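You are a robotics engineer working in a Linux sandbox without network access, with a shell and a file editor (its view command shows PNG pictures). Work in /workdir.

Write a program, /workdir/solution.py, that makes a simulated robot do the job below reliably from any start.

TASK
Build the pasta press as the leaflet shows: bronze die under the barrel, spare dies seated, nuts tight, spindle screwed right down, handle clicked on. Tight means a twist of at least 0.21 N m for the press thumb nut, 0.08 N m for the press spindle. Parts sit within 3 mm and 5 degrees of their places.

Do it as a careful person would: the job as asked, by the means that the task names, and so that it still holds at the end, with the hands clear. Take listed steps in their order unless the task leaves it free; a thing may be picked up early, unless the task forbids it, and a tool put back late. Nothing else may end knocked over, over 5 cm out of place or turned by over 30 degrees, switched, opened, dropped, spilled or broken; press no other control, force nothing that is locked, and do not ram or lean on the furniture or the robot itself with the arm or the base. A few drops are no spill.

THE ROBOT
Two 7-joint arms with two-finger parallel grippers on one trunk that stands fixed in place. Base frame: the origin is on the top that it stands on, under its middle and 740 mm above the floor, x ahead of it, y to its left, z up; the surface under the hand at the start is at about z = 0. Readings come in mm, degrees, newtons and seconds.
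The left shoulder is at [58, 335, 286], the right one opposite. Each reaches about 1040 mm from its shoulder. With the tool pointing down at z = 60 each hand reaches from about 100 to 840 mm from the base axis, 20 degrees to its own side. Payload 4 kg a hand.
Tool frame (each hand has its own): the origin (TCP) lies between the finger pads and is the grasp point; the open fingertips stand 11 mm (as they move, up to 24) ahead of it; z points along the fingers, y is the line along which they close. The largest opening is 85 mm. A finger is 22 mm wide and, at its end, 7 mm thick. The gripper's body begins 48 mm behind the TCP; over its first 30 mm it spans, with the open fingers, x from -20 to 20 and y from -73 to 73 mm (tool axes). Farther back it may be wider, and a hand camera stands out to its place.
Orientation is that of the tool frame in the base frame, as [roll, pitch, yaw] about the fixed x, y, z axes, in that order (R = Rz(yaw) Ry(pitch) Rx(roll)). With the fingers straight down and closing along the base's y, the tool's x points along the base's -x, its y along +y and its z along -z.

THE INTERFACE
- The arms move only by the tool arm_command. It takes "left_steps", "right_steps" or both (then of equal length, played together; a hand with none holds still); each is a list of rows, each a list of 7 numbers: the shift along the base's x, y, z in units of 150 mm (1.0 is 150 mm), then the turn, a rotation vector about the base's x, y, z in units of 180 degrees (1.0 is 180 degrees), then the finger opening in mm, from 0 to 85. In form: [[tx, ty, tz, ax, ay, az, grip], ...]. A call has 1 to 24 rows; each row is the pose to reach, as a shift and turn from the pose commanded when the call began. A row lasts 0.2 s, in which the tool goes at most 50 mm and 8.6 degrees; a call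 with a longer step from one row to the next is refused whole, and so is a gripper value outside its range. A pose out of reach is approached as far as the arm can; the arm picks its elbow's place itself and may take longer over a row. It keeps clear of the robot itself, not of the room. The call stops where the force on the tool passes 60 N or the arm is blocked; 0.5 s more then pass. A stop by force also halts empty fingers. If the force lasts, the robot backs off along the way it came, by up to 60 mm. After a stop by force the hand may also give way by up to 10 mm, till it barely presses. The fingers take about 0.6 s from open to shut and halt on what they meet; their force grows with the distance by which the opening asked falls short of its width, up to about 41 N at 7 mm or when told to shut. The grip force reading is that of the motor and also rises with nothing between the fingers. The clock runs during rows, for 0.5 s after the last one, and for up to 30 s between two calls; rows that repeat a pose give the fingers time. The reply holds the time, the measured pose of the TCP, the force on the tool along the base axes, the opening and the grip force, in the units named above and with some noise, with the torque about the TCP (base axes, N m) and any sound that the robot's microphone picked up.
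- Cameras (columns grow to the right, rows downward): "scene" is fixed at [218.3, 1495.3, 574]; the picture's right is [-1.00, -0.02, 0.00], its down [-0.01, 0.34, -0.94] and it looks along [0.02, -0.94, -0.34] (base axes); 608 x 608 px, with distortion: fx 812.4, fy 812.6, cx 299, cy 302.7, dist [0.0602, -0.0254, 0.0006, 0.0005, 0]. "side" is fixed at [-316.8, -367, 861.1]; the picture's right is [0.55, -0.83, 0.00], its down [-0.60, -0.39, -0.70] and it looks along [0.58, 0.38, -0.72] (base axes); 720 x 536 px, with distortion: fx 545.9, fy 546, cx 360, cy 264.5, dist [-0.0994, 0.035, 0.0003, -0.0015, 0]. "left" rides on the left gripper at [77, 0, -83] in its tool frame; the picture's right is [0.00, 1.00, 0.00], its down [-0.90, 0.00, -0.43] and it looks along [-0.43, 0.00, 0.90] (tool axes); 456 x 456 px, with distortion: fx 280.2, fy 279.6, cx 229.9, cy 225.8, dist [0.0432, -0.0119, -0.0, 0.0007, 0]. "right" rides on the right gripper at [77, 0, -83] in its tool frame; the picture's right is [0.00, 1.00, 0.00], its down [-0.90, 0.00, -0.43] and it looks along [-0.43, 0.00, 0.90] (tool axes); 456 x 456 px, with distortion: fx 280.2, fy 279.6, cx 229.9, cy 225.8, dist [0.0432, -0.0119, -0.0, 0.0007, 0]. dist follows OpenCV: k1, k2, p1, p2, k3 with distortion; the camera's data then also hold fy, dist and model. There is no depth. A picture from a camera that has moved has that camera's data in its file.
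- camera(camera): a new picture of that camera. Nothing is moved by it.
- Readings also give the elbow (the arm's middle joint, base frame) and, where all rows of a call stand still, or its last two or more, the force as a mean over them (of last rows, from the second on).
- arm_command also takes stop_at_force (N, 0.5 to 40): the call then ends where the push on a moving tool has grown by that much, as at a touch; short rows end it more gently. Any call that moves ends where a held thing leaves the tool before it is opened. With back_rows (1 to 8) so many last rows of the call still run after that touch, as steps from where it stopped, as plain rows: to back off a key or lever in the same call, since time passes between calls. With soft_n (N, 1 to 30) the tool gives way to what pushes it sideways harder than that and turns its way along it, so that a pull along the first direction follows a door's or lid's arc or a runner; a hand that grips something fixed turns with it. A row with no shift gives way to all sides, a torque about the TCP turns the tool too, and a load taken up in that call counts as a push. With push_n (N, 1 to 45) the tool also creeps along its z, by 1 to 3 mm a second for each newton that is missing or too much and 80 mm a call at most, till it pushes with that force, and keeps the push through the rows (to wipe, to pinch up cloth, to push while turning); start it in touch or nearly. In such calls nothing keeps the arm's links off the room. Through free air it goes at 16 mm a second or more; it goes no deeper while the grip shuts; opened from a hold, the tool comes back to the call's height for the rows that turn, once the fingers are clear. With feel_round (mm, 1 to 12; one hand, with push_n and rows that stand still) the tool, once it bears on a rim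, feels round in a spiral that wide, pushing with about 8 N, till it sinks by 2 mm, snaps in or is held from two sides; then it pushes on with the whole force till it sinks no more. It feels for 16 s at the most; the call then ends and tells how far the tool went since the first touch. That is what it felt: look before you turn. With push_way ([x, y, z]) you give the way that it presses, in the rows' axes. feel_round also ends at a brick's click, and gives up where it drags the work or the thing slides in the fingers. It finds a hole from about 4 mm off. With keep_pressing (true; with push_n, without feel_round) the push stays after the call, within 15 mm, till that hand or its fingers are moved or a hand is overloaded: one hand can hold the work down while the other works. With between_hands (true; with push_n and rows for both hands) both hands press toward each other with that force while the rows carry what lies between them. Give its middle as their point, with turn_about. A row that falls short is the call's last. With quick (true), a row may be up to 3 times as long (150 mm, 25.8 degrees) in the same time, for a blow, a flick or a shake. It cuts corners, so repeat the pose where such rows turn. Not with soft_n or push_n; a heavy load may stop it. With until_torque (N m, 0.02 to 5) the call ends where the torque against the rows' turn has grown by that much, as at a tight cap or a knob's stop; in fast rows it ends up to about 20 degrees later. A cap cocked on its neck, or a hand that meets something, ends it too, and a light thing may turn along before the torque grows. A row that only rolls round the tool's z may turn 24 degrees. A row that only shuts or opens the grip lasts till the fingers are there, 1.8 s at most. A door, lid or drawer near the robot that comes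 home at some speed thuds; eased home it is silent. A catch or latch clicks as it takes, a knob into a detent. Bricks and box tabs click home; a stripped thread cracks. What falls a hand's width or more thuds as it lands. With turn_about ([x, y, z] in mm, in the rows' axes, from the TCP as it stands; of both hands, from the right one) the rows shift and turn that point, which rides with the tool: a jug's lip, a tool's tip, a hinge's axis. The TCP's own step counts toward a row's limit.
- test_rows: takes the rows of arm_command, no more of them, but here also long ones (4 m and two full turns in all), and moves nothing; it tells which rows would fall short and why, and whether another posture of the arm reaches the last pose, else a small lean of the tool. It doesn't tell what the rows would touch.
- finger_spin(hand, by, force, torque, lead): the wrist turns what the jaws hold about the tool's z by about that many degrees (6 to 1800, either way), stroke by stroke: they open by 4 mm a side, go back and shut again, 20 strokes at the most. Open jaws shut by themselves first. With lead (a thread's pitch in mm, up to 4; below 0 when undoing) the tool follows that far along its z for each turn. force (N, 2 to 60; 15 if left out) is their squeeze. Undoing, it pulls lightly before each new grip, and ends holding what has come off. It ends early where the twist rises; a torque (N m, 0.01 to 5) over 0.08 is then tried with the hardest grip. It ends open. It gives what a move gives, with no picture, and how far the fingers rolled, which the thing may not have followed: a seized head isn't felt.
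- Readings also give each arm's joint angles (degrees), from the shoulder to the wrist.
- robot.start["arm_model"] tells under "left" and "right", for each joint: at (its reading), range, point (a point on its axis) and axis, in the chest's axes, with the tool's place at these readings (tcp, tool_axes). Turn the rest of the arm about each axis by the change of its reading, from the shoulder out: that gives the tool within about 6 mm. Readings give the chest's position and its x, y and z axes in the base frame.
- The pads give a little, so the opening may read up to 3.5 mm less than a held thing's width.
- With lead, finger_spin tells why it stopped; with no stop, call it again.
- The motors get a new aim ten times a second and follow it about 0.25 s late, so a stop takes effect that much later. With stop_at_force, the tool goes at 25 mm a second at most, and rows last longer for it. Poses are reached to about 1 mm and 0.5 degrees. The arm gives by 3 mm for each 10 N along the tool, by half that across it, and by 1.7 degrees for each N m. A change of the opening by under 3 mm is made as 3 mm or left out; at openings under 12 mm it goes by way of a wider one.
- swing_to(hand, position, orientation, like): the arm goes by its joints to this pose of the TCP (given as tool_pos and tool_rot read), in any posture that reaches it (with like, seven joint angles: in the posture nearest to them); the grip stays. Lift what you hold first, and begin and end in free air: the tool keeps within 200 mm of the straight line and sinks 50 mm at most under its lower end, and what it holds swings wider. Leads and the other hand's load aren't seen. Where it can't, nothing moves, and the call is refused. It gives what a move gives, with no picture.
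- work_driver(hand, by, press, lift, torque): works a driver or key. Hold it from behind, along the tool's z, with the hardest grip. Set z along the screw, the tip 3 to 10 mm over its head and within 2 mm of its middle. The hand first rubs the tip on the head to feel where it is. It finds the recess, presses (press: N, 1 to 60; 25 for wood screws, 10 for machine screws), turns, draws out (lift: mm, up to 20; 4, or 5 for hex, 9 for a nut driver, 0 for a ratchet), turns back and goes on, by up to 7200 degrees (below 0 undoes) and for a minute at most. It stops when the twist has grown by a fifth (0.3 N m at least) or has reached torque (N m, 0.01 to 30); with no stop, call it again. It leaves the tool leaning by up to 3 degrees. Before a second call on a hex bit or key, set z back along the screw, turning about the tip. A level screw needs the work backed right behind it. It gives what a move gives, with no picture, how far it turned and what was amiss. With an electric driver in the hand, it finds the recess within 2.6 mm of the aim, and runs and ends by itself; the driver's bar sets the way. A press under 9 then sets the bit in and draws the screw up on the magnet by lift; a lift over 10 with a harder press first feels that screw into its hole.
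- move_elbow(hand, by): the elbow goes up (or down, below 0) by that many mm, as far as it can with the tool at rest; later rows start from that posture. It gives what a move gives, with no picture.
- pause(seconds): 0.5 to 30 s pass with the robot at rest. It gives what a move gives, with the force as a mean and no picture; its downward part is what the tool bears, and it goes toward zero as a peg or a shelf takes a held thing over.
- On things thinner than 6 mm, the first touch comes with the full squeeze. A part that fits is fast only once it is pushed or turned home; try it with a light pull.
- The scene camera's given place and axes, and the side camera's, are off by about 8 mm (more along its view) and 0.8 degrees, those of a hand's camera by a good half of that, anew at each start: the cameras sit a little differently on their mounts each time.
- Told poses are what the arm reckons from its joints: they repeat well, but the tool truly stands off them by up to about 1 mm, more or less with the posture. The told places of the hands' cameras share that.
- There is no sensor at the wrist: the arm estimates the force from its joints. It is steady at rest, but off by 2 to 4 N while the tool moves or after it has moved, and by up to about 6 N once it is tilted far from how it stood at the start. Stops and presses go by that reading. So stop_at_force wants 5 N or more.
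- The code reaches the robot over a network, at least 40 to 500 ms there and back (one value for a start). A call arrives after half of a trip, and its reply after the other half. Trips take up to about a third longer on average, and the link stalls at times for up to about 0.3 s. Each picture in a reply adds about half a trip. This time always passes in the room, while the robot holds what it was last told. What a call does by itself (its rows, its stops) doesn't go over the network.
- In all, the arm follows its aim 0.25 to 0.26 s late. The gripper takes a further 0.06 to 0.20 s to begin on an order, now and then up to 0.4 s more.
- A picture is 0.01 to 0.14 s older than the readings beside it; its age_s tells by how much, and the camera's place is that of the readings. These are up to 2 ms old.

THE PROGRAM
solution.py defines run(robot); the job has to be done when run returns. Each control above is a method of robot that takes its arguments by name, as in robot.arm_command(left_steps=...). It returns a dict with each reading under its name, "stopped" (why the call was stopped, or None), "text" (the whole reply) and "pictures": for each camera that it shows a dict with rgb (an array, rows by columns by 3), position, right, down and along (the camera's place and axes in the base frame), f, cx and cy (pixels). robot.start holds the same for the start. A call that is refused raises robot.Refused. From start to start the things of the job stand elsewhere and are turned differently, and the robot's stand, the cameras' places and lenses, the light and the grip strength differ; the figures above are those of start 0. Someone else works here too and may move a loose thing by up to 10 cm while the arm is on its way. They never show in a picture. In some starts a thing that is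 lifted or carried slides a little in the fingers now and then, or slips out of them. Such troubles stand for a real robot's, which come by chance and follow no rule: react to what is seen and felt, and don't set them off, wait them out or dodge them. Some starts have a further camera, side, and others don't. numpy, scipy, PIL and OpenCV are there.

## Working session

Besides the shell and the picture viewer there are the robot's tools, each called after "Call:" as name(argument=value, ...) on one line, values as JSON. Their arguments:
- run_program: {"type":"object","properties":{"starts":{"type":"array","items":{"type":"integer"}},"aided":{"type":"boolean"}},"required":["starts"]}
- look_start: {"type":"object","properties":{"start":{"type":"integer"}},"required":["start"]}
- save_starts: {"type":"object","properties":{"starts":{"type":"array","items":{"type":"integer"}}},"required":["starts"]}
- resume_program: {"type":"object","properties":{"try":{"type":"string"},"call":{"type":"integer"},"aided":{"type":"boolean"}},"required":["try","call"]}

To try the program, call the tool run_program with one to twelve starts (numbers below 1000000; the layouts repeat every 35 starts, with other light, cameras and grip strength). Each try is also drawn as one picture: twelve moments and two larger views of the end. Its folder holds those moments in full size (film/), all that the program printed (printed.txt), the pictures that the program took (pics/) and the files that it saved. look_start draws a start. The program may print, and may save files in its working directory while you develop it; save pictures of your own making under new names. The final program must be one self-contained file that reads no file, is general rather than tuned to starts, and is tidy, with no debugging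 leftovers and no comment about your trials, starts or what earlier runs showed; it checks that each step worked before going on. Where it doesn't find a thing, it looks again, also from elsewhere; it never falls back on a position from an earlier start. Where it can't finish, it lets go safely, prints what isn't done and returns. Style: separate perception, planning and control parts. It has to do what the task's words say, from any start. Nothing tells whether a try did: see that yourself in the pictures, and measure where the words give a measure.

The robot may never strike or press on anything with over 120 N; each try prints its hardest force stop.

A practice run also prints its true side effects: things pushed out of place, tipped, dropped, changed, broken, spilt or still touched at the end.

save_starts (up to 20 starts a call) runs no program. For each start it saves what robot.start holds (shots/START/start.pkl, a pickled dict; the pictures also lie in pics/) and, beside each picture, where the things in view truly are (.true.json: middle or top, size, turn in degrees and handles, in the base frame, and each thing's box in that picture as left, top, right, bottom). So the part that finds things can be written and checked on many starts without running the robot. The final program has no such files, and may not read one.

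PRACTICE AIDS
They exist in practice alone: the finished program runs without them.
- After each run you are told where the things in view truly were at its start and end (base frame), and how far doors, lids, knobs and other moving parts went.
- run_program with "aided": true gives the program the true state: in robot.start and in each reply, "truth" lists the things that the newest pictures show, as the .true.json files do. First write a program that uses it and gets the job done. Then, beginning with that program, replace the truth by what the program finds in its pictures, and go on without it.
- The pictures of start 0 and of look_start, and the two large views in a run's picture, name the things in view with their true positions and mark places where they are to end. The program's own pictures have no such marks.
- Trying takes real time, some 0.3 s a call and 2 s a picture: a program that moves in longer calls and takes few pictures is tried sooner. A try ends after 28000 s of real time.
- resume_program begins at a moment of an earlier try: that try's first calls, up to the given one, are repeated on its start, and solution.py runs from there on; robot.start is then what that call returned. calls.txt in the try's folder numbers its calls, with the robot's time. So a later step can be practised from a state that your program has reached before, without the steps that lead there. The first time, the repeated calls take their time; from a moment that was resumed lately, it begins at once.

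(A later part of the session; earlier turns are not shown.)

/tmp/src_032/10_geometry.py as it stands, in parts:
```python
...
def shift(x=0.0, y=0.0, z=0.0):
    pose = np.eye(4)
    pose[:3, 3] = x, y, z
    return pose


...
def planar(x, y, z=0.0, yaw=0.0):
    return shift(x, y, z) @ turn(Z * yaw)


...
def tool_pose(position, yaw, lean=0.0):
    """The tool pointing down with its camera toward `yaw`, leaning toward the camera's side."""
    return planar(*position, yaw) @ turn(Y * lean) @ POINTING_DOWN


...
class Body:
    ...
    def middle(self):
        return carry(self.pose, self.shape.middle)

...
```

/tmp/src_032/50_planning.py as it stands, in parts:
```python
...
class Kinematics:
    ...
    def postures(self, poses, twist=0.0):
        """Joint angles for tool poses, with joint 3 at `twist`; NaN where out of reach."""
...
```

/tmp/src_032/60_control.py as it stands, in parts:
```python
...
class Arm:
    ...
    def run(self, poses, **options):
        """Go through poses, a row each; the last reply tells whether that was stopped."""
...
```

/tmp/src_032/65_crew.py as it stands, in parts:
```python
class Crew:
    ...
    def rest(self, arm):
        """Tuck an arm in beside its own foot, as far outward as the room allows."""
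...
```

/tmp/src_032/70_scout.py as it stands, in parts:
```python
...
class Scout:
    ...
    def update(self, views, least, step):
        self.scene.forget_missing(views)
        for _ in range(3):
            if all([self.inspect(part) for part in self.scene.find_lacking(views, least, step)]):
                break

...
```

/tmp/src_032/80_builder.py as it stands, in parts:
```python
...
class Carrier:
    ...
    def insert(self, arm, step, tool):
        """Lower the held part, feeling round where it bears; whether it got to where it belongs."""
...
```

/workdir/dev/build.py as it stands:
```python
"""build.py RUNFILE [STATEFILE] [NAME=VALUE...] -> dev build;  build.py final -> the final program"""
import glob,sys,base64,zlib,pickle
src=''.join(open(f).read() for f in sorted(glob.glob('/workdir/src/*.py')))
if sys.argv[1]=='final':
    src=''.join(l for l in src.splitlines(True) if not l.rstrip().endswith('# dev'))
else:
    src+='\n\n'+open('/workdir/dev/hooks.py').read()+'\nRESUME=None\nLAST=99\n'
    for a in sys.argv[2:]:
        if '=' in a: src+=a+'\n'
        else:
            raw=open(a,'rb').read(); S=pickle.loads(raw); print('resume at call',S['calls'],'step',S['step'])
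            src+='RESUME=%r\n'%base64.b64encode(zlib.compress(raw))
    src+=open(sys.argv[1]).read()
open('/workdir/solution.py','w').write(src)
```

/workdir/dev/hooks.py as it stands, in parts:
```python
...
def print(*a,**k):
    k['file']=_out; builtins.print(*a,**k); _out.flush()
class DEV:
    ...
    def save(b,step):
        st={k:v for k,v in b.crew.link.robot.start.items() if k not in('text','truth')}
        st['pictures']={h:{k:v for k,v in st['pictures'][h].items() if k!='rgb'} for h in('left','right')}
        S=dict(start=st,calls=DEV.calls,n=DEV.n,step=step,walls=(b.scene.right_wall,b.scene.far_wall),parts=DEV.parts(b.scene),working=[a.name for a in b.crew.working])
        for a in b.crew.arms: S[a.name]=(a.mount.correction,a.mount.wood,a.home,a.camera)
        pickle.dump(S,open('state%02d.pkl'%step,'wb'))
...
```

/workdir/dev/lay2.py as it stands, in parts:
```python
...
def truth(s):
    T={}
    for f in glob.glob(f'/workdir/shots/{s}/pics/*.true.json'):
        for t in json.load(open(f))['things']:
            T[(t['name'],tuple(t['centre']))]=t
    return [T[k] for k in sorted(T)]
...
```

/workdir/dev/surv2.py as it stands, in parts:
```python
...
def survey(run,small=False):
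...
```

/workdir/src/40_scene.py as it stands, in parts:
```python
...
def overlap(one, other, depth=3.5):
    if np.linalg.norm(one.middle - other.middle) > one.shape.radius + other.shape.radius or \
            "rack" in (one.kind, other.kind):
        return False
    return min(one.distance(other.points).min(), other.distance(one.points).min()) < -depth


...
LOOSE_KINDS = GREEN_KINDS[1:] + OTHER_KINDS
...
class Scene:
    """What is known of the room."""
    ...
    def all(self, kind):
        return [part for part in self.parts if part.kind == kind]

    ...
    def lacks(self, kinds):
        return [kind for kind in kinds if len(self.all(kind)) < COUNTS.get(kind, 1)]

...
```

```bash
cd /workdir && grep -n "NAMES\|def error" -A3 dev/hooks.py | head -30; cat > dev/t45.py <<'E'
# survey replays against the layouts' truth: worst error, weakest true score, strongest false candidate
exec(open('/workdir/dev/surv2.py').read().split("if __name__==")[0])
sys.path.insert(0,'/workdir/dev'); from lay2 import truth
N={'base':'pasta press base','dish':'catch dish','short column':'short press column','long column':'long press column','barrel':'press barrel','piston':'press piston','bridge':'press bridge','nut':'press thumb nut','spindle':'press spindle','handle':'press handle'}
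old=Scene.adopt; FALSE=[]
def adopt(s,c,*a):
    before=list(s.parts); old(s,c,*a); new=[p for p in s.parts if p not in before]
    f=[p for p in c if all(np.linalg.norm(p.middle[:2]-q.middle[:2])>45 for q in new) and not any(overlap(p,o) for o in before)]
    if f and new: FALSE.append((round(float(f[0].score/min(p.score for p in new)),2),f[0].kind,f[0].middle.round().tolist()))
Scene.adopt=adopt
def f(run):
    with contextlib.redirect_stdout(io.StringIO()): b,views=survey(run,True)
    T=truth(int(run.split('start')[1])%35); bad=[]
    for p in b.scene.parts:
        if p.kind in LOOSE_KINDS:
            e=min([np.linalg.norm(np.array(t['centre'])-p.middle) for t in T if t['name']==N.get(p.kind,p.kind)]+[1e3 if p.kind!='handle' else 0])
            if e>4: bad.append((p.kind,p.middle.round().tolist(),round(e)))
    fk=b.crew.link.robot
    for a in b.crew.arms: fk.set(a.name,a.kinematics.postures([shift(*a.kinematics.shoulder[:2])@planar(0,0,685,0)@shift(230)@tool_pose(-355*Z,0)])[0])
    b.crew.link.readings.update(fk.r)
    for a in b.crew.arms: a.aim=a.pose; b.crew.rest(a)
    if not os.path.exists(f'/workdir/runs/{run}/state01.pkl'): os.chdir(f'/workdir/runs/{run}'); DEV.save(b,0)
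    print(run,b.scene.lacks(LOOSE_KINDS),bad,sorted(FALSE)[::-1][:2],flush=True)
if __name__=='__main__':
    from multiprocessing import Pool
    with Pool(2,maxtasksperchild=1) as P: P.map(f,sys.argv[1:],1)
E
time timeout 575 python3 dev/t45.py $(cat dev/scenes.txt)
```

```text
7:    NAMES={'pasta press base':'base','catch dish':'dish','short press column':'short column','long press column':'long column','press barrel':'barrel','press piston':'piston','press bridge':'bridge','press thumb nut':'nut','press spindle':'spindle','press handle':'handle'}
8-    truth=[]; n=0; calls=0; log=[]; settles=[]; crew=None
9-    @staticmethod
10-    def snap(crew,arm,view):
--
18:    def error(part):
19:        T=[t for t in DEV.truth if DEV.NAMES.get(t['name'],t['name'])==part.kind]
20-        if not T: return ''
21-        t=min(T,key=lambda t:np.linalg.norm(part.middle-t['centre']))
22-        s='err'+str(np.round(part.middle-t['centre'],1))
030_start105 [] [] [(0.51, 'spindle', [774.0, 427.0, 12.0]), (0.51, 'short column', [782.0, 430.0, 10.0])]
030_start106 [] [] [(0.3, 'spindle', [-17.0, -465.0, 12.0]), (0.24, 'piston', [343.0, -340.0, 14.0])]
032_start115 [] [] [(0.28, 'short column', [-70.0, -567.0, 10.0]), (0.26, 'piston', [385.0, -387.0, 14.0])]
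032_start114 [] [] [(0.37, 'piston', [325.0, -385.0, 14.0]), (0.28, 'spindle', [-16.0, -566.0, 12.0])]
032_start117 [] [] [(0.45, 'short column', [-55.0, -258.0, 41.0]), (0.35, 'spindle', [-11.0, -764.0, 12.0])]
032_start116 [] [] [(0.32, 'piston', [299.0, -356.0, 14.0]), (0.26, 'dish', [-55.0, -492.0, 12.0])]
032_start118 [] [] [(0.38, 'spindle', [-14.0, -464.0, 12.0]), (0.37, 'short column', [-65.0, -439.0, 10.0])]
032_start119 [] [] [(0.38, 'piston', [235.0, -72.0, 38.0]), (0.33, 'spindle', [-15.0, -564.0, 12.0])]
032_start120 [] [] [(0.42, 'spindle', [-16.0, -465.0, 12.0]), (0.24, 'piston', [-34.0, -388.0, 14.0])]
032_start121 [] [] [(0.48, 'piston', [192.0, -95.0, 38.0]), (0.18, 'spindle', [-59.0, 367.0, 52.0])]
real	9m35.044s
user	12m41.670s
sys	0m10.756s
```

```bash
cd /workdir && for r in $(cat dev/scenes.txt); do echo -n "$r:$(ls runs/$r/pics 2>/dev/null | wc -l):$(ls runs/$r/log.pkl 2>/dev/null | wc -l) "; done; echo; cat dev/surv.py; df -h /workdir | tail -1
```

```text
030_start105:186:0 030_start106:204:0 031_start107:274:1 031_start108:308:1 031_start109:192:1 031_start110:206:1 031_start111:184:1 031_start112:198:1 031_start113:186:1 032_start114:192:0 032_start115:212:0 032_start116:232:0 032_start117:196:0 032_start118:182:0 032_start119:180:0 032_start120:184:0 032_start121:196:0 032_start122:222:0 032_start123:216:0 026_start19:0:0 026_start20:0:0 026_start21:0:0 026_start22:0:0 031_start59:326:1 028_start61:0:1 028_start62:0:1 028_start63:0:1 028_start64:0:1 030_start100:186:0 030_start101:184:0 030_start102:216:0 030_start103:180:0 030_start104:212:0 
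# replay of the survey on logged pictures
exec(open('/workdir/dev/replay.py').read())
import resource,io,contextlib
def survey(run):
    L=logof(run); S=pickle.load(open(f'/workdir/runs/{run}/state00.pkl','rb'))
    f=Fake.__new__(Fake); f.start=dict(L['start']); f.r=dict(f.start); b=Builder(f); crew,sc=b.crew,b.scene; DEV.crew=crew
    views=[crew.view(a,L['start']['pictures'][a.name]) for a in crew.arms]; T={}
    E=[e for e in L['log'] if e['n']<=S['n']]
    for e in E:
        crew.link.readings.update(e['readings']); views.append(crew.view(getattr(crew,e['hand']),e['picture']))
    _L.clear()
    t=time.time(); sc.find_walls(views[:10]); sc.find_large(views[:10]); q=sc.calibrate(views); sc.find_small(sc.table(views))
    s=int(run.split('start')[1]); TP=truth(s%35); DEV.truth=TP
    out=[]
    for p in sc.parts:
        if p.kind in LOOSE_KINDS:
            Ts=[t for t in TP if DEV.NAMES.get(t['name'],t['name'])==p.kind]
            if not Ts: out.append(p.kind+'?'); continue
            tt=min(Ts,key=lambda t:np.linalg.norm(p.middle-t['centre'])); e=p.middle-tt['centre']
            if np.abs(e).max()>1.2 or p.score<.15 or p.kind=='spindle': out.append(f"{p.kind} r{rests(p.kind).index(p.rest)} s{p.score:.2f} q{getattr(p,'quality',0):.2f} e{e.round(1)} tilt{tt['tilt']}/{np.degrees(np.arccos(p.pose[2,2])):.0f}")
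    print(run,len(views),'%.0fs'%(time.time()-t),'mem',resource.getrusage(0).ru_maxrss//1024,sc.lacks(LOOSE_KINDS),' | '.join(out),flush=True)
    return b,views
if __name__=='__main__':
    from multiprocessing import Pool
    def f(r): survey(r)
    with Pool(2,maxtasksperchild=1) as P: P.map(f,sys.argv[1:],1)
/dev/vda        252G  4.0G   78G   5% /
```

```bash
cd /workdir && (python3 dev/t45.py 032_start122 032_start123 030_start100 030_start101 030_start102 030_start103 030_start104 > /tmp/t45.txt 2>&1; python3 dev/surv.py 031_start107 031_start108 031_start109 031_start110 031_start111 031_start112 031_start113 031_start59 028_start61 028_start62 028_start63 028_start64 >> /tmp/t45.txt 2>&1) ; cat /tmp/t45.txt
```

```text
032_start123 [] [] [(0.38, 'short column', [782.0, 438.0, 10.0]), (0.32, 'piston', [159.0, -77.0, 38.0])]
032_start122 [] [] [(0.38, 'spindle', [-15.0, -564.0, 12.0]), (0.29, 'piston', [213.0, -54.0, 38.0])]
030_start100 [] [] [(0.45, 'piston', [309.0, -348.0, 14.0]), (0.3, 'short column', [-32.0, -426.0, 10.0])]
030_start101 [] [] [(0.39, 'spindle', [-16.0, -564.0, 12.0]), (0.25, 'short column', [218.0, -557.0, 41.0])]
030_start102 [] [] [(0.38, 'piston', [561.0, -408.0, 14.0]), (0.32, 'handle', [-56.0, -479.0, 15.0])]
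030_start103 [] [('spindle', [528.0, -260.0, 16.0], 5)] [(0.56, 'short column', [3.0, 327.0, 10.0]), (0.32, 'spindle', [-60.0, -344.0, 16.0])]
030_start104 [] [] [(0.36, 'piston', [155.0, -218.0, 38.0]), (0.22, 'spindle', [42.0, -603.0, 52.0])]
031_start107 18 58s mem 279 [] handle? | red die r0 s0.37 q0.57 e[ 1.3 -1.1 -0.5] tilt0/0 | long column r1 s0.38 q0.61 e[ 2.1 -0.9  0. ] tilt0/0 | long column r1 s0.32 q0.59 e[ 1.7 -0.7  0. ] tilt0/0 | bronze die r0 s0.41 q0.68 e[ 1.3  1.  -0.5] tilt0/0 | spindle r0 s0.19 q0.35 e[-1.7  1.  -3. ] tilt92/84 | short column r0 s0.38 q0.48 e[-0.2  1.7  0. ] tilt0/0
031_start108 18 60s mem 289 [] handle? | spindle r0 s0.24 q0.43 e[-0.5  1.   0. ] tilt84/84
031_start109 18 58s mem 251 [] handle? | spindle r1 s0.32 q0.50 e[-0.2  0.5 -0.3] tilt93/93
031_start110 18 67s mem 257 [] handle? | red die r0 s0.53 q0.73 e[-0.3 -1.7 -0.5] tilt0/0 | white die r0 s0.70 q0.79 e[-0.3 -1.4 -0.5] tilt0/0 | spindle r0 s0.25 q0.42 e[-0.   0.2  0. ] tilt84/84 | short column r2 s0.54 q0.78 e[ 0.1 -1.2  0. ] tilt90/90 | nut r0 s0.80 q0.90 e[ 0.6 -1.4 -0.5] tilt0/0
031_start111 18 43s mem 250 [] dish r0 s0.39 q0.64 e[-1.3 -0.2  0. ] tilt0/0 | handle? | piston r0 s0.30 q0.61 e[-1.5  0.6 -0.5] tilt0/0 | spindle r0 s0.20 q0.40 e[-3.5  1.5  0. ] tilt84/84
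031_start112 18 42s mem 252 [] handle? | spindle r1 s0.35 q0.50 e[-0.8  0.1  0.8] tilt92/93 | short column r0 s0.51 q0.60 e[-1.3  0.6  0. ] tilt0/0
031_start113 18 39s mem 253 [] handle? | red die r0 s0.47 q0.71 e[-1.4  1.8 -0.5] tilt0/0 | long column r1 s0.33 q0.62 e[-0.3  1.2  0. ] tilt0/0 | spindle r0 s0.39 q0.65 e[0.5 1.8 0. ] tilt84/84
031_start59 18 33s mem 295 [] handle? | red die r0 s0.48 q0.71 e[-0.7 -1.4 -0.5] tilt0/0 | bronze die r0 s0.30 q0.82 e[-0.7 -1.3 -0.5] tilt0/0 | spindle r0 s0.22 q0.44 e[-1.2 -0.4  0. ] tilt84/84
028_start61 18 39s mem 204 [] handle? | red die r0 s0.51 q0.72 e[-0.4 -1.3 -0.5] tilt0/0 | bronze die r0 s0.49 q0.78 e[-1.4 -0.9 -0.5] tilt0/0 | piston r0 s0.40 q0.68 e[-1.5 -0.9 -0.5] tilt0/0 | white die r0 s0.67 q0.76 e[-1.  -1.5 -0.5] tilt0/0 | spindle r0 s0.30 q0.54 e[-0.4 -1.2  0. ] tilt84/84
028_start62 18 36s mem 206 [] bridge r0 s0.50 q0.00 e[0.5 1.3 0. ] tilt0/0 | handle? | bronze die r0 s0.40 q0.60 e[ 0.8  1.7 -0.5] tilt0/0 | spindle r0 s0.27 q0.47 e[1.2 1.3 0. ] tilt84/84 | nut r0 s0.69 q0.87 e[ 0.8  1.5 -0.5] tilt0/0
028_start63 18 42s mem 204 [] handle? | bronze die r0 s0.44 q0.65 e[-1.1 -1.6 -0.5] tilt0/0 | white die r0 s0.56 q0.64 e[-1.3 -1.2 -0.5] tilt0/0 | spindle r0 s0.29 q0.44 e[-0.3 -0.4  0. ] tilt84/84
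028_start64 18 42s mem 206 [] bridge r0 s0.45 q0.00 e[-0.3  1.2  0. ] tilt0/0 | handle? | barrel r0 s0.39 q0.69 e[-1.   1.5  0. ] tilt0/0 | spindle r0 s0.33 q0.59 e[-0.8 -0.6  0. ] tilt84/84
```

```bash
cd /workdir && python3 dev/build.py final && python3 dev/lint.py; wc -l solution.py; cp solution.py dev/snap/solution_035.py; rm -rf /tmp/src_035; cp -r src /tmp/src_035
```

```text
never used ['_']
undefined ['refusal', 'trouble']
2614 solution.py
```

Call:
run_program(starts=[124,125,126,127,128,129,130,131,132,133,137,150])

```text
start 124: the program ran to its end; ended at 1938 s after 939 calls; force stops 0; side effects: none; picture: runs/036_start124/film.png
truly, at the start (base frame, mm): pasta press base middle [332.0, 138.0, 110.0], turned -90.0 degrees; catch dish middle [499.0, 486.0, 12.0], turned -38.0 degrees; white die middle [173.0, 165.0, 8.0], turned 18.0 degrees; red die middle [112.0, -67.0, 8.0], turned 81.0 degrees; short press column middle [514.0, -119.0, 31.0], turned -62.0 degrees; long press column middle [435.0, -132.0, 60.0], turned -90.0 degrees; short press column middle [266.0, -31.0, 31.0], turned -39.0 degrees; long press column middle [435.0, -187.0, 60.0], turned -90.0 degrees; die plate middle [156.0, 459.0, 6.0], turned -24.0 degrees; bronze die middle [306.0, -163.0, 8.0], turned -178.0 degrees; press barrel middle [179.0, 261.0, 32.0], turned -177.0 degrees; press piston middle [246.0, -97.0, 38.0], turned 85.0 degrees; press bridge middle [346.0, 394.0, 11.0], turned -110.0 degrees; press thumb nut middle [353.0, -17.0, 8.0], turned 112.0 degrees; press thumb nut middle [376.0, -114.0, 8.0], turned -92.0 degrees; press spindle middle [333.0, -255.0, 12.0], turned -102.0 degrees
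truly, at the end (base frame, mm): pasta press base middle [332.0, 138.0, 110.0], turned -90.0 degrees; catch dish middle [357.0, 137.0, 28.0], turned -90.0 degrees; white die middle [290.0, 186.0, 24.0], turned 33.0 degrees; red die middle [291.0, 89.0, 24.0], turned 34.0 degrees; short press column middle [357.0, 66.0, 47.0], turned -10.0 degrees; long press column middle [357.0, 210.0, 140.0], turned -58.0 degrees; short press column middle [357.0, 210.0, 47.0], turned 22.0 degrees; long press column middle [357.0, 66.0, 140.0], turned 150.0 degrees; die plate middle [356.0, 137.0, 84.0], turned 90.0 degrees; bronze die middle [356.0, 137.0, 92.0], turned -149.0 degrees; press barrel middle [357.0, 136.0, 122.0], turned 93.0 degrees; press piston middle [357.0, 136.0, 137.0], turned 116.0 degrees; press bridge middle [357.0, 139.0, 201.0], turned 90.0 degrees; press thumb nut middle [357.0, 66.0, 209.0], turned 45.0 degrees; press thumb nut middle [357.0, 210.0, 209.0], turned -173.0 degrees; press spindle middle [357.0, 139.0, 223.0], turned 66.0 degrees
dish: the dish can't be taken to its place
short column: the short column can't be taken to its place
The pasta press is built.

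start 125: the program ran to its end; ended at 2666 s after 1023 calls; force stops 0; side effects: none; picture: runs/036_start125/film.png
truly, at the start (base frame, mm): pasta press base middle [319.0, -38.0, 110.0], turned -67.0 degrees; catch dish middle [469.0, 81.0, 12.0], turned 87.0 degrees; white die middle [107.0, -53.0, 8.0], turned 165.0 degrees; red die middle [304.0, -518.0, 8.0], turned -47.0 degrees; short press column middle [445.0, -502.0, 31.0], turned -33.0 degrees; long press column middle [422.0, -319.0, 60.0], turned -89.0 degrees; short press column middle [176.0, -95.0, 31.0], turned -126.0 degrees; long press column middle [422.0, -374.0, 60.0], turned -89.0 degrees; die plate middle [121.0, 160.0, 6.0], turned -159.0 degrees; bronze die middle [220.0, -243.0, 8.0], turned 86.0 degrees; press barrel middle [433.0, 242.0, 32.0], turned 14.0 degrees; press piston middle [166.0, -379.0, 38.0], turned 136.0 degrees; press bridge middle [287.0, 188.0, 11.0], turned 83.0 degrees; press thumb nut middle [277.0, -280.0, 8.0], turned 162.0 degrees; press thumb nut middle [288.0, -363.0, 8.0], turned 14.0 degrees; press spindle middle [525.0, -344.0, 12.0], turned 13.0 degrees
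truly, at the end (base frame, mm): pasta press base middle [319.0, -38.0, 110.0], turned -67.0 degrees; catch dish middle [342.0, -27.0, 28.0], turned 113.0 degrees; white die middle [261.0, -10.0, 24.0], turned -142.0 degrees; red die middle [300.0, -99.0, 24.0], turned -99.0 degrees; short press column middle [370.0, -94.0, 47.0], turned -120.0 degrees; long press column middle [370.0, -94.0, 140.0], turned -15.0 degrees; short press column middle [313.0, 38.0, 47.0], turned -49.0 degrees; long press column middle [313.0, 38.0, 140.0], turned 164.0 degrees; die plate middle [341.0, -27.0, 84.0], turned -67.0 degrees; bronze die middle [342.0, -27.0, 92.0], turned 110.0 degrees; press barrel middle [342.0, -27.0, 122.0], turned 157.0 degrees; press piston middle [342.0, -27.0, 137.0], turned 39.0 degrees; press bridge middle [342.0, -28.0, 201.0], turned -67.0 degrees; press thumb nut middle [313.0, 38.0, 209.0], turned 12.0 degrees; press thumb nut middle [370.0, -94.0, 209.0], turned 36.0 degrees; press spindle middle [342.0, -28.0, 223.0], turned -118.0 degrees
long column: the long column has slipped out of the fingers
nut: the fingers missed the nut
nut: the nut has slipped out of the fingers
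The pasta press is built.

start 126: the program ran to its end; ended at 2277 s after 936 calls; force stops 0; side effects: none; picture: runs/036_start126/film.png
truly, at the start (base frame, mm): pasta press base middle [264.0, 54.0, 110.0], turned -89.0 degrees; catch dish middle [457.0, 149.0, 12.0], turned 102.0 degrees; white die middle [223.0, -188.0, 8.0], turned 81.0 degrees; red die middle [210.0, -254.0, 8.0], turned -175.0 degrees; short press column middle [550.0, -218.0, 31.0], turned 40.0 degrees; long press column middle [435.0, -232.0, 60.0], turned -90.0 degrees; short press column middle [372.0, -414.0, 31.0], turned 116.0 degrees; long press column middle [435.0, -287.0, 60.0], turned -90.0 degrees; die plate middle [89.0, 159.0, 6.0], turned 131.0 degrees; bronze die middle [84.0, -75.0, 8.0], turned 134.0 degrees; press barrel middle [202.0, 436.0, 32.0], turned 60.0 degrees; press piston middle [143.0, -420.0, 38.0], turned -21.0 degrees; press bridge middle [224.0, 301.0, 11.0], turned -1.0 degrees; press thumb nut middle [304.0, -84.0, 8.0], turned 32.0 degrees; press thumb nut middle [324.0, -140.0, 8.0], turned -35.0 degrees; press spindle middle [310.0, -279.0, 12.0], turned -127.0 degrees
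truly, at the end (base frame, mm): pasta press base middle [264.0, 54.0, 110.0], turned -89.0 degrees; catch dish middle [290.0, 55.0, 28.0], turned -88.0 degrees; white die middle [221.0, 102.0, 24.0], turned -157.0 degrees; red die middle [224.0, 5.0, 24.0], turned -174.0 degrees; short press column middle [291.0, -17.0, 47.0], turned -78.0 degrees; long press column middle [287.0, 127.0, 140.0], turned 110.0 degrees; short press column middle [287.0, 127.0, 47.0], turned -152.0 degrees; long press column middle [291.0, -18.0, 140.0], turned 45.0 degrees; die plate middle [289.0, 55.0, 84.0], turned -88.0 degrees; press barrel middle [289.0, 54.0, 122.0], turned 2.0 degrees; press piston middle [289.0, 54.0, 137.0], turned -109.0 degrees; press bridge middle [289.0, 55.0, 201.0], turned 92.0 degrees; press thumb nut middle [290.0, -17.0, 209.0], turned 38.0 degrees; press thumb nut middle [287.0, 127.0, 209.0], turned -24.0 degrees; press spindle middle [289.0, 55.0, 223.0], turned 75.0 degrees; press handle middle [289.0, 55.0, 273.0], turned -88.0 degrees
dish: the fingers missed the dish
The pasta press is built.

start 127: the program ran to its end; ended at 2044 s after 865 calls; force stops 0; side effects: none; picture: runs/036_start127/film.png
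truly, at the start (base frame, mm): pasta press base middle [201.0, -57.0, 110.0], turned 109.0 degrees; catch dish middle [315.0, 142.0, 12.0], turned 132.0 degrees; white die middle [211.0, -314.0, 8.0], turned 127.0 degrees; red die middle [320.0, -421.0, 8.0], turned -65.0 degrees; short press column middle [399.0, -49.0, 31.0], turned -138.0 degrees; long press column middle [407.0, -305.0, 60.0], turned -86.0 degrees; short press column middle [426.0, 50.0, 31.0], turned -95.0 degrees; long press column middle [411.0, -360.0, 60.0], turned -86.0 degrees; die plate middle [121.0, 166.0, 6.0], turned 126.0 degrees; bronze die middle [133.0, -257.0, 8.0], turned -46.0 degrees; press barrel middle [186.0, 314.0, 32.0], turned -88.0 degrees; press piston middle [586.0, -344.0, 38.0], turned -6.0 degrees; press bridge middle [540.0, 261.0, 11.0], turned -46.0 degrees; press thumb nut middle [294.0, -252.0, 8.0], turned 68.0 degrees; press thumb nut middle [327.0, -355.0, 8.0], turned 25.0 degrees; press spindle middle [485.0, -554.0, 12.0], turned -58.0 degrees
truly, at the end (base frame, mm): pasta press base middle [200.0, -58.0, 110.0], turned 108.0 degrees; catch dish middle [176.0, -66.0, 28.0], turned 108.0 degrees; white die middle [254.0, -92.0, 24.0], turned 174.0 degrees; red die middle [224.0, 0.0, 24.0], turned 117.0 degrees; short press column middle [198.0, -134.0, 47.0], turned -120.0 degrees; long press column middle [154.0, 3.0, 140.0], turned 37.0 degrees; short press column middle [153.0, 3.0, 47.0], turned 117.0 degrees; long press column middle [199.0, -134.0, 140.0], turned -22.0 degrees; die plate middle [176.0, -66.0, 84.0], turned -72.0 degrees; bronze die middle [177.0, -66.0, 92.0], turned -43.0 degrees; press barrel middle [178.0, -67.0,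 122.0], turned -145.0 degrees; press piston middle [178.0, -67.0, 137.0], turned 28.0 degrees; press bridge middle [176.0, -66.0, 201.0], turned -72.0 degrees; press thumb nut middle [199.0, -135.0, 209.0], turned 32.0 degrees; press thumb nut middle [153.0, 2.0, 209.0], turned 156.0 degrees; press spindle middle [176.0, -66.0, 223.0], turned 13.0 degrees
The pasta press is built.

start 128: the program ran to its end; ended at 2108 s after 921 calls; force stops 0; side effects: none; picture: runs/036_start128/film.png
truly, at the start (base frame, mm): pasta press base middle [297.0, 149.0, 110.0], turned -5.0 degrees; catch dish middle [396.0, 318.0, 12.0], turned 94.0 degrees; white die middle [105.0, 51.0, 8.0], turned 61.0 degrees; red die middle [170.0, -188.0, 8.0], turned 22.0 degrees; short press column middle [254.0, 264.0, 31.0], turned -54.0 degrees; long press column middle [385.0, -132.0, 60.0], turned -90.0 degrees; short press column middle [418.0, 35.0, 31.0], turned -169.0 degrees; long press column middle [385.0, -187.0, 60.0], turned -90.0 degrees; die plate middle [32.0, 186.0, 6.0], turned 41.0 degrees; bronze die middle [104.0, -115.0, 8.0], turned 108.0 degrees; press barrel middle [281.0, 368.0, 32.0], turned 49.0 degrees; press piston middle [475.0, -159.0, 38.0], turned -163.0 degrees; press bridge middle [463.0, 526.0, 11.0], turned -75.0 degrees; press thumb nut middle [293.0, 3.0, 8.0], turned -7.0 degrees; press thumb nut middle [197.0, -24.0, 8.0], turned -154.0 degrees; press spindle middle [322.0, -326.0, 12.0], turned -162.0 degrees
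truly, at the end (base frame, mm): pasta press base middle [297.0, 149.0, 110.0], turned -5.0 degrees; catch dish middle [299.0, 174.0, 28.0], turned 175.0 degrees; white die middle [245.0, 111.0, 24.0], turned -153.0 degrees; red die middle [342.0, 103.0, 24.0], turned -13.0 degrees; short press column middle [371.0, 167.0, 47.0], turned -87.0 degrees; long press column middle [227.0, 180.0, 140.0], turned 115.0 degrees; short press column middle [227.0, 180.0, 47.0], turned 4.0 degrees; long press column middle [371.0, 168.0, 140.0], turned -170.0 degrees; die plate middle [299.0, 173.0, 84.0], turned 175.0 degrees; bronze die middle [299.0, 173.0, 92.0], turned 2.0 degrees; press barrel middle [299.0, 172.0, 122.0], turned -135.0 degrees; press piston middle [298.0, 173.0, 137.0], turned -122.0 degrees; press bridge middle [299.0, 174.0, 201.0], turned 175.0 degrees; press thumb nut middle [227.0, 180.0, 209.0], turned -16.0 degrees; press thumb nut middle [371.0, 168.0, 209.0], turned 30.0 degrees; press spindle middle [299.0, 174.0, 223.0], turned 45.0 degrees
bronze die: the fingers missed the bronze die
handle: no hand could take the handle as it lay
The pasta press is built.

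start 129: the program ran to its end; ended at 2263 s after 937 calls; force stops 0; side effects: none; picture: runs/036_start129/film.png
truly, at the start (base frame, mm): pasta press base middle [272.0, 84.0, 110.0], turned -86.0 degrees; catch dish middle [513.0, 406.0, 12.0], turned 84.0 degrees; white die middle [202.0, -136.0, 8.0], turned 145.0 degrees; red die middle [150.0, -267.0, 8.0], turned 162.0 degrees; short press column middle [503.0, -168.0, 31.0], turned 112.0 degrees; long press column middle [385.0, -182.0, 60.0], turned -90.0 degrees; short press column middle [552.0, -272.0, 31.0], turned 60.0 degrees; long press column middle [385.0, -237.0, 60.0], turned -90.0 degrees; die plate middle [311.0, 340.0, 6.0], turned -122.0 degrees; bronze die middle [63.0, -169.0, 8.0], turned 22.0 degrees; press barrel middle [309.0, 522.0, 32.0], turned 0.0 degrees; press piston middle [391.0, -5.0, 38.0], turned -89.0 degrees; press bridge middle [93.0, 164.0, 11.0], turned -106.0 degrees; press thumb nut middle [278.0, -61.0, 8.0], turned -150.0 degrees; press thumb nut middle [279.0, -222.0, 8.0], turned -177.0 degrees; press spindle middle [304.0, -319.0, 12.0], turned -38.0 degrees
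truly, at the end (base frame, mm): pasta press base middle [272.0, 84.0, 110.0], turned -86.0 degrees; catch dish middle [298.0, 87.0, 28.0], turned -86.0 degrees; white die middle [228.0, 130.0, 24.0], turned 0.0 degrees; red die middle [236.0, 33.0, 24.0], turned 122.0 degrees; short press column middle [292.0, 159.0, 47.0], turned -18.0 degrees; long press column middle [292.0, 158.0, 140.0], turned 139.0 degrees; short press column middle [303.0, 15.0, 47.0], turned 171.0 degrees; long press column middle [302.0, 15.0, 140.0], turned -87.0 degrees; die plate middle [298.0, 86.0, 84.0], turned 94.0 degrees; bronze die middle [298.0, 86.0, 92.0], turned -93.0 degrees; press barrel middle [298.0, 86.0, 122.0], turned -41.0 degrees; press piston middle [297.0, 85.0, 137.0], turned 125.0 degrees; press bridge middle [297.0, 85.0, 201.0], turned 95.0 degrees; press thumb nut middle [292.0, 158.0, 209.0], turned -18.0 degrees; press thumb nut middle [303.0, 15.0, 209.0], turned 118.0 degrees; press spindle middle [297.0, 85.0, 223.0], turned 33.0 degrees
bridge: the hand met something beside the bridge
bridge: the bridge is not where it was
The pasta press is built.

start 130: the program ran to its end; ended at 1792 s after 842 calls; force stops 0; side effects: none; picture: runs/036_start130/film.png
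truly, at the start (base frame, mm): pasta press base middle [206.0, -19.0, 110.0], turned 175.0 degrees; catch dish middle [449.0, 226.0, 12.0], turned -78.0 degrees; white die middle [213.0, -149.0, 8.0], turned -82.0 degrees; red die middle [287.0, -455.0, 8.0], turned 116.0 degrees; short press column middle [127.0, 107.0, 31.0], turned -4.0 degrees; long press column middle [386.0, -241.0, 60.0], turned -92.0 degrees; short press column middle [404.0, -31.0, 31.0], turned 96.0 degrees; long press column middle [384.0, -296.0, 60.0], turned -92.0 degrees; die plate middle [280.0, 275.0, 6.0], turned -127.0 degrees; bronze die middle [195.0, -283.0, 8.0], turned -138.0 degrees; press barrel middle [241.0, 506.0, 32.0], turned -73.0 degrees; press piston middle [515.0, -283.0, 38.0], turned 114.0 degrees; press bridge middle [436.0, 403.0, 11.0], turned -110.0 degrees; press thumb nut middle [316.0, -161.0, 8.0], turned -27.0 degrees; press thumb nut middle [200.0, -218.0, 8.0], turned 156.0 degrees; press spindle middle [368.0, -450.0, 12.0], turned 86.0 degrees
truly, at the end (base frame, mm): pasta press base middle [206.0, -19.0, 110.0], turned 175.0 degrees; catch dish middle [204.0, -44.0, 28.0], turned -5.0 degrees; white die middle [259.0, 17.0, 24.0], turned 138.0 degrees; red die middle [162.0, 26.0, 24.0], turned -143.0 degrees; short press column middle [276.0, -50.0, 47.0], turned 127.0 degrees; long press column middle [276.0, -51.0, 140.0], turned 141.0 degrees; short press column middle [133.0, -38.0, 47.0], turned 17.0 degrees; long press column middle [132.0, -38.0, 140.0], turned -22.0 degrees; die plate middle [203.0, -45.0, 84.0], turned 175.0 degrees; bronze die middle [204.0, -45.0, 92.0], turned -98.0 degrees; press barrel middle [205.0, -45.0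, 122.0], turned -93.0 degrees; press piston middle [204.0, -45.0, 137.0], turned -26.0 degrees; press bridge middle [204.0, -44.0, 201.0], turned 175.0 degrees; press thumb nut middle [132.0, -38.0, 209.0], turned -58.0 degrees; press thumb nut middle [276.0, -50.0, 209.0], turned 150.0 degrees; press spindle middle [204.0, -44.0, 223.0], turned 130.0 degrees
The pasta press is built.

start 131: the program ran to its end; ended at 1799 s after 863 calls; force stops 0; side effects: none; picture: runs/036_start131/film.png
truly, at the start (base frame, mm): pasta press base middle [263.0, 48.0, 110.0], turned -87.0 degrees; catch dish middle [446.0, 351.0, 12.0], turned -106.0 degrees; white die middle [218.0, -182.0, 8.0], turned -62.0 degrees; red die middle [201.0, -252.0, 8.0], turned -171.0 degrees; short press column middle [445.0, -366.0, 31.0], turned -58.0 degrees; long press column middle [451.0, -139.0, 60.0], turned -91.0 degrees; short press column middle [374.0, 23.0, 31.0], turned 139.0 degrees; long press column middle [450.0, -194.0, 60.0], turned -91.0 degrees; die plate middle [245.0, 309.0, 6.0], turned 91.0 degrees; bronze die middle [96.0, -165.0, 8.0], turned -106.0 degrees; press barrel middle [302.0, 458.0, 32.0], turned -116.0 degrees; press piston middle [89.0, -61.0, 38.0], turned -156.0 degrees; press bridge middle [70.0, 135.0, 11.0], turned -95.0 degrees; press thumb nut middle [386.0, -89.0, 8.0], turned 52.0 degrees; press thumb nut middle [221.0, -117.0, 8.0], turned -173.0 degrees; press spindle middle [351.0, -364.0, 12.0], turned -48.0 degrees
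truly, at the end (base frame, mm): pasta press base middle [264.0, 49.0, 110.0], turned -87.0 degrees; catch dish middle [290.0, 50.0, 28.0], turned -86.0 degrees; white die middle [220.0, 94.0, 24.0], turned -89.0 degrees; red die middle [225.0, -3.0, 24.0], turned -93.0 degrees; short press column middle [292.0, -23.0, 47.0], turned -167.0 degrees; long press column middle [285.0, 122.0, 140.0], turned -58.0 degrees; short press column middle [285.0, 122.0, 47.0], turned 157.0 degrees; long press column middle [293.0, -22.0, 140.0], turned -103.0 degrees; die plate middle [289.0, 49.0, 84.0], turned 93.0 degrees; bronze die middle [290.0, 50.0, 92.0], turned -43.0 degrees; press barrel middle [290.0, 50.0, 122.0], turned 172.0 degrees; press piston middle [291.0, 50.0, 137.0], turned -138.0 degrees; press bridge middle [289.0, 50.0, 201.0], turned -87.0 degrees; press thumb nut middle [284.0, 122.0, 209.0], turned -176.0 degrees; press thumb nut middle [292.0, -22.0, 209.0], turned 97.0 degrees; press spindle middle [289.0, 50.0, 223.0], turned -148.0 degrees
short column: the short column has slipped out of the fingers
The pasta press is built.

start 132: the program ran to its end; ended at 1358 s after 627 calls; force stops 0; side effects: none; picture: runs/036_start132/film.png
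truly, at the start (base frame, mm): pasta press base middle [290.0, -164.0, 110.0], turned 79.0 degrees; catch dish middle [368.0, 120.0, 12.0], turned -59.0 degrees; white die middle [124.0, -256.0, 8.0], turned 170.0 degrees; red die middle [132.0, -600.0, 8.0], turned 170.0 degrees; short press column middle [481.0, -648.0, 31.0], turned -47.0 degrees; long press column middle [476.0, -415.0, 60.0], turned -88.0 degrees; short press column middle [379.0, -345.0, 31.0], turned 101.0 degrees; long press column middle [478.0, -470.0, 60.0], turned -88.0 degrees; die plate middle [231.0, 264.0, 6.0], turned -66.0 degrees; bronze die middle [356.0, -455.0, 8.0], turned -163.0 degrees; press barrel middle [357.0, 313.0, 32.0], turned 166.0 degrees; press piston middle [202.0, -483.0, 38.0], turned -122.0 degrees; press bridge middle [223.0, 17.0, 11.0], turned -179.0 degrees; press thumb nut middle [233.0, -322.0, 8.0], turned 172.0 degrees; press thumb nut middle [305.0, -387.0, 8.0], turned -180.0 degrees; press spindle middle [387.0, -588.0, 12.0], turned -29.0 degrees
truly, at the end (base frame, mm): pasta press base middle [290.0, -164.0, 110.0], turned 79.0 degrees; catch dish middle [266.0, -158.0, 28.0], turned -100.0 degrees; white die middle [320.0, -219.0, 24.0], turned 9.0 degrees; red die middle [339.0, -124.0, 24.0], turned -66.0 degrees; short press column middle [279.0, -88.0, 47.0], turned -135.0 degrees; long press column middle [279.0, -89.0, 140.0], turned -29.0 degrees; short press column middle [251.0, -230.0, 47.0], turned 137.0 degrees; long press column middle [251.0, -230.0, 140.0], turned -61.0 degrees; die plate middle [265.0, -159.0, 84.0], turned -101.0 degrees; bronze die middle [264.0, -158.0, 93.0], turned -70.0 degrees; press barrel middle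 [264.0, -158.0, 122.0], turned 140.0 degrees; press piston middle [264.0, -158.0, 138.0], turned 47.0 degrees; press bridge middle [265.0, -160.0, 201.0], turned -101.0 degrees; press thumb nut middle [233.0, -322.0, 8.0], turned 172.0 degrees; press thumb nut middle [305.0, -387.0, 8.0], turned -180.0 degrees; press spindle middle [387.0, -588.0, 12.0], turned -29.0 degrees
nut: the left arm finds no way
nut: the left arm finds no way
nut: the left arm finds no way
nut: the left arm finds no way
nut: the left arm finds no way
nut: the left arm finds no way
nut: the left arm finds no way
nut: the left arm finds no way
nut: the left arm finds no way
nut: the left arm finds no way
Stopped: the nut could not be fitted
Not done: nut, nut, spindle, handle

start 133: the program ran to its end; ended at 1969 s after 910 calls; force stops 0; side effects: none; picture: runs/036_start133/film.png
truly, at the start (base frame, mm): pasta press base middle [284.0, 46.0, 110.0], turned -101.0 degrees; catch dish middle [438.0, 248.0, 12.0], turned 74.0 degrees; white die middle [132.0, -143.0, 8.0], turned -98.0 degrees; red die middle [280.0, -316.0, 8.0], turned 99.0 degrees; short press column middle [536.0, -2.0, 31.0], turned 163.0 degrees; long press column middle [463.0, -216.0, 60.0], turned -98.0 degrees; short press column middle [358.0, -299.0, 31.0], turned -5.0 degrees; long press column middle [456.0, -271.0, 60.0], turned -98.0 degrees; die plate middle [378.0, 465.0, 6.0], turned 67.0 degrees; bronze die middle [156.0, -246.0, 8.0], turned -9.0 degrees; press barrel middle [113.0, 218.0, 32.0], turned 0.0 degrees; press piston middle [132.0, 12.0, 38.0], turned -27.0 degrees; press bridge middle [357.0, 266.0, 11.0], turned -90.0 degrees; press thumb nut middle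 [320.0, -107.0, 8.0], turned -88.0 degrees; press thumb nut middle [271.0, -128.0, 8.0], turned 7.0 degrees; press spindle middle [297.0, -440.0, 12.0], turned 136.0 degrees
truly, at the end (base frame, mm): pasta press base middle [284.0, 46.0, 110.0], turned -101.0 degrees; catch dish middle [310.0, 41.0, 28.0], turned 79.0 degrees; white die middle [253.0, 102.0, 24.0], turned -20.0 degrees; red die middle [235.0, 6.0, 24.0], turned -31.0 degrees; short press column middle [322.0, 113.0, 47.0], turned -25.0 degrees; long press column middle [323.0, 113.0, 140.0], turned 113.0 degrees; short press column middle [295.0, -29.0, 47.0], turned 45.0 degrees; long press column middle [295.0, -29.0, 140.0], turned -59.0 degrees; die plate middle [308.0, 41.0, 84.0], turned -100.0 degrees; bronze die middle [308.0, 41.0, 92.0], turned -50.0 degrees; press barrel middle [307.0, 41.0, 122.0], turned -101.0 degrees; press piston middle [307.0, 41.0, 137.0], turned 8.0 degrees; press bridge middle [309.0, 41.0, 201.0], turned -101.0 degrees; press thumb nut middle [295.0, -29.0, 209.0], turned 91.0 degrees; press thumb nut middle [322.0, 112.0, 209.0], turned -85.0 degrees; press spindle middle [309.0, 41.0, 223.0], turned 172.0 degrees
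The pasta press is built.

start 137: the program ran to its end; ended at 1794 s after 894 calls; force stops 0; side effects: none; picture: runs/036_start137/film.png
truly, at the start (base frame, mm): pasta press base middle [344.0, -44.0, 110.0], turned -87.0 degrees; catch dish middle [447.0, 312.0, 12.0], turned 114.0 degrees; white die middle [157.0, -245.0, 8.0], turned 117.0 degrees; red die middle [319.0, -496.0, 8.0], turned 149.0 degrees; short press column middle [219.0, -126.0, 31.0], turned -9.0 degrees; long press column middle [435.0, -329.0, 60.0], turned -87.0 degrees; short press column middle [270.0, -363.0, 31.0], turned 76.0 degrees; long press column middle [438.0, -384.0, 60.0], turned -87.0 degrees; die plate middle [139.0, 126.0, 6.0], turned -22.0 degrees; bronze die middle [191.0, -351.0, 8.0], turned 159.0 degrees; press barrel middle [297.0, 333.0, 32.0], turned -69.0 degrees; press piston middle [516.0, -226.0, 38.0], turned 67.0 degrees; press bridge middle [410.0, 163.0, 11.0], turned 1.0 degrees; press thumb nut middle [254.0, -261.0, 8.0], turned -30.0 degrees; press thumb nut middle [331.0, -233.0, 8.0], turned 125.0 degrees; press spindle middle [563.0, -402.0, 12.0], turned -9.0 degrees
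truly, at the end (base frame, mm): pasta press base middle [344.0, -44.0, 110.0], turned -87.0 degrees; catch dish middle [370.0, -43.0, 28.0], turned -87.0 degrees; white die middle [300.0, 2.0, 24.0], turned -104.0 degrees; red die middle [306.0, -94.0, 24.0], turned -133.0 degrees; short press column middle [374.0, -114.0, 47.0], turned -156.0 degrees; long press column middle [373.0, -115.0, 140.0], turned 141.0 degrees; short press column middle [365.0, 30.0, 47.0], turned -115.0 degrees; long press column middle [366.0, 29.0, 140.0], turned 158.0 degrees; die plate middle [370.0, -42.0, 84.0], turned -87.0 degrees; bronze die middle [370.0, -42.0, 92.0], turned 73.0 degrees; press barrel middle [370.0, -43.0, 122.0], turned -52.0 degrees; press piston middle [371.0, -43.0, 137.0], turned 69.0 degrees; press bridge middle [369.0, -43.0, 201.0], turned -87.0 degrees; press thumb nut middle [373.0, -114.0, 209.0], turned -104.0 degrees; press thumb nut middle [366.0, 30.0, 209.0], turned -143.0 degrees; press spindle middle [369.0, -43.0, 223.0], turned -149.0 degrees
The pasta press is built.

start 150: the program ran to its end; ended at 1923 s after 865 calls; force stops 0; side effects: none; picture: runs/036_start150/film.png
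truly, at the start (base frame, mm): pasta press base middle [325.0, -45.0, 110.0], turned -179.0 degrees; catch dish middle [462.0, 157.0, 12.0], turned -100.0 degrees; white die middle [124.0, -199.0, 8.0], turned 81.0 degrees; red die middle [316.0, -414.0, 8.0], turned -111.0 degrees; short press column middle [557.0, -316.0, 31.0], turned 63.0 degrees; long press column middle [438.0, -349.0, 60.0], turned -89.0 degrees; short press column middle [252.0, -386.0, 31.0], turned -26.0 degrees; long press column middle [439.0, -404.0, 60.0], turned -89.0 degrees; die plate middle [114.0, 185.0, 6.0], turned -88.0 degrees; bronze die middle [219.0, -318.0, 8.0], turned 26.0 degrees; press barrel middle [240.0, 365.0, 32.0], turned -165.0 degrees; press piston middle [136.0, -135.0, 38.0], turned 74.0 degrees; press bridge middle [251.0, 176.0, 11.0], turned -96.0 degrees; press thumb nut middle [328.0, -210.0, 8.0], turned -61.0 degrees; press thumb nut middle [215.0, -233.0, 8.0], turned -37.0 degrees; press spindle middle [389.0, -382.0, 12.0], turned -29.0 degrees
truly, at the end (base frame, mm): pasta press base middle [325.0, -45.0, 110.0], turned -179.0 degrees; catch dish middle [325.0, -71.0, 28.0], turned 1.0 degrees; white die middle [373.0, -3.0, 24.0], turned 98.0 degrees; red die middle [275.0, -5.0, 24.0], turned -5.0 degrees; short press column middle [254.0, -72.0, 47.0], turned -82.0 degrees; long press column middle [254.0, -72.0, 140.0], turned -43.0 degrees; short press column middle [398.0, -69.0, 47.0], turned -58.0 degrees; long press column middle [398.0, -69.0, 140.0], turned 11.0 degrees; die plate middle [327.0, -71.0, 84.0], turned 2.0 degrees; bronze die middle [327.0, -70.0, 92.0], turned 28.0 degrees; press barrel middle [327.0, -70.0,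 122.0], turned -14.0 degrees; press piston middle [326.0, -71.0, 137.0], turned 106.0 degrees; press bridge middle [325.0, -71.0, 201.0], turned 1.0 degrees; press thumb nut middle [398.0, -69.0, 209.0], turned 22.0 degrees; press thumb nut middle [254.0, -72.0, 209.0], turned -36.0 degrees; press spindle middle [325.0, -71.0, 223.0], turned 77.0 degrees
The pasta press is built.
```

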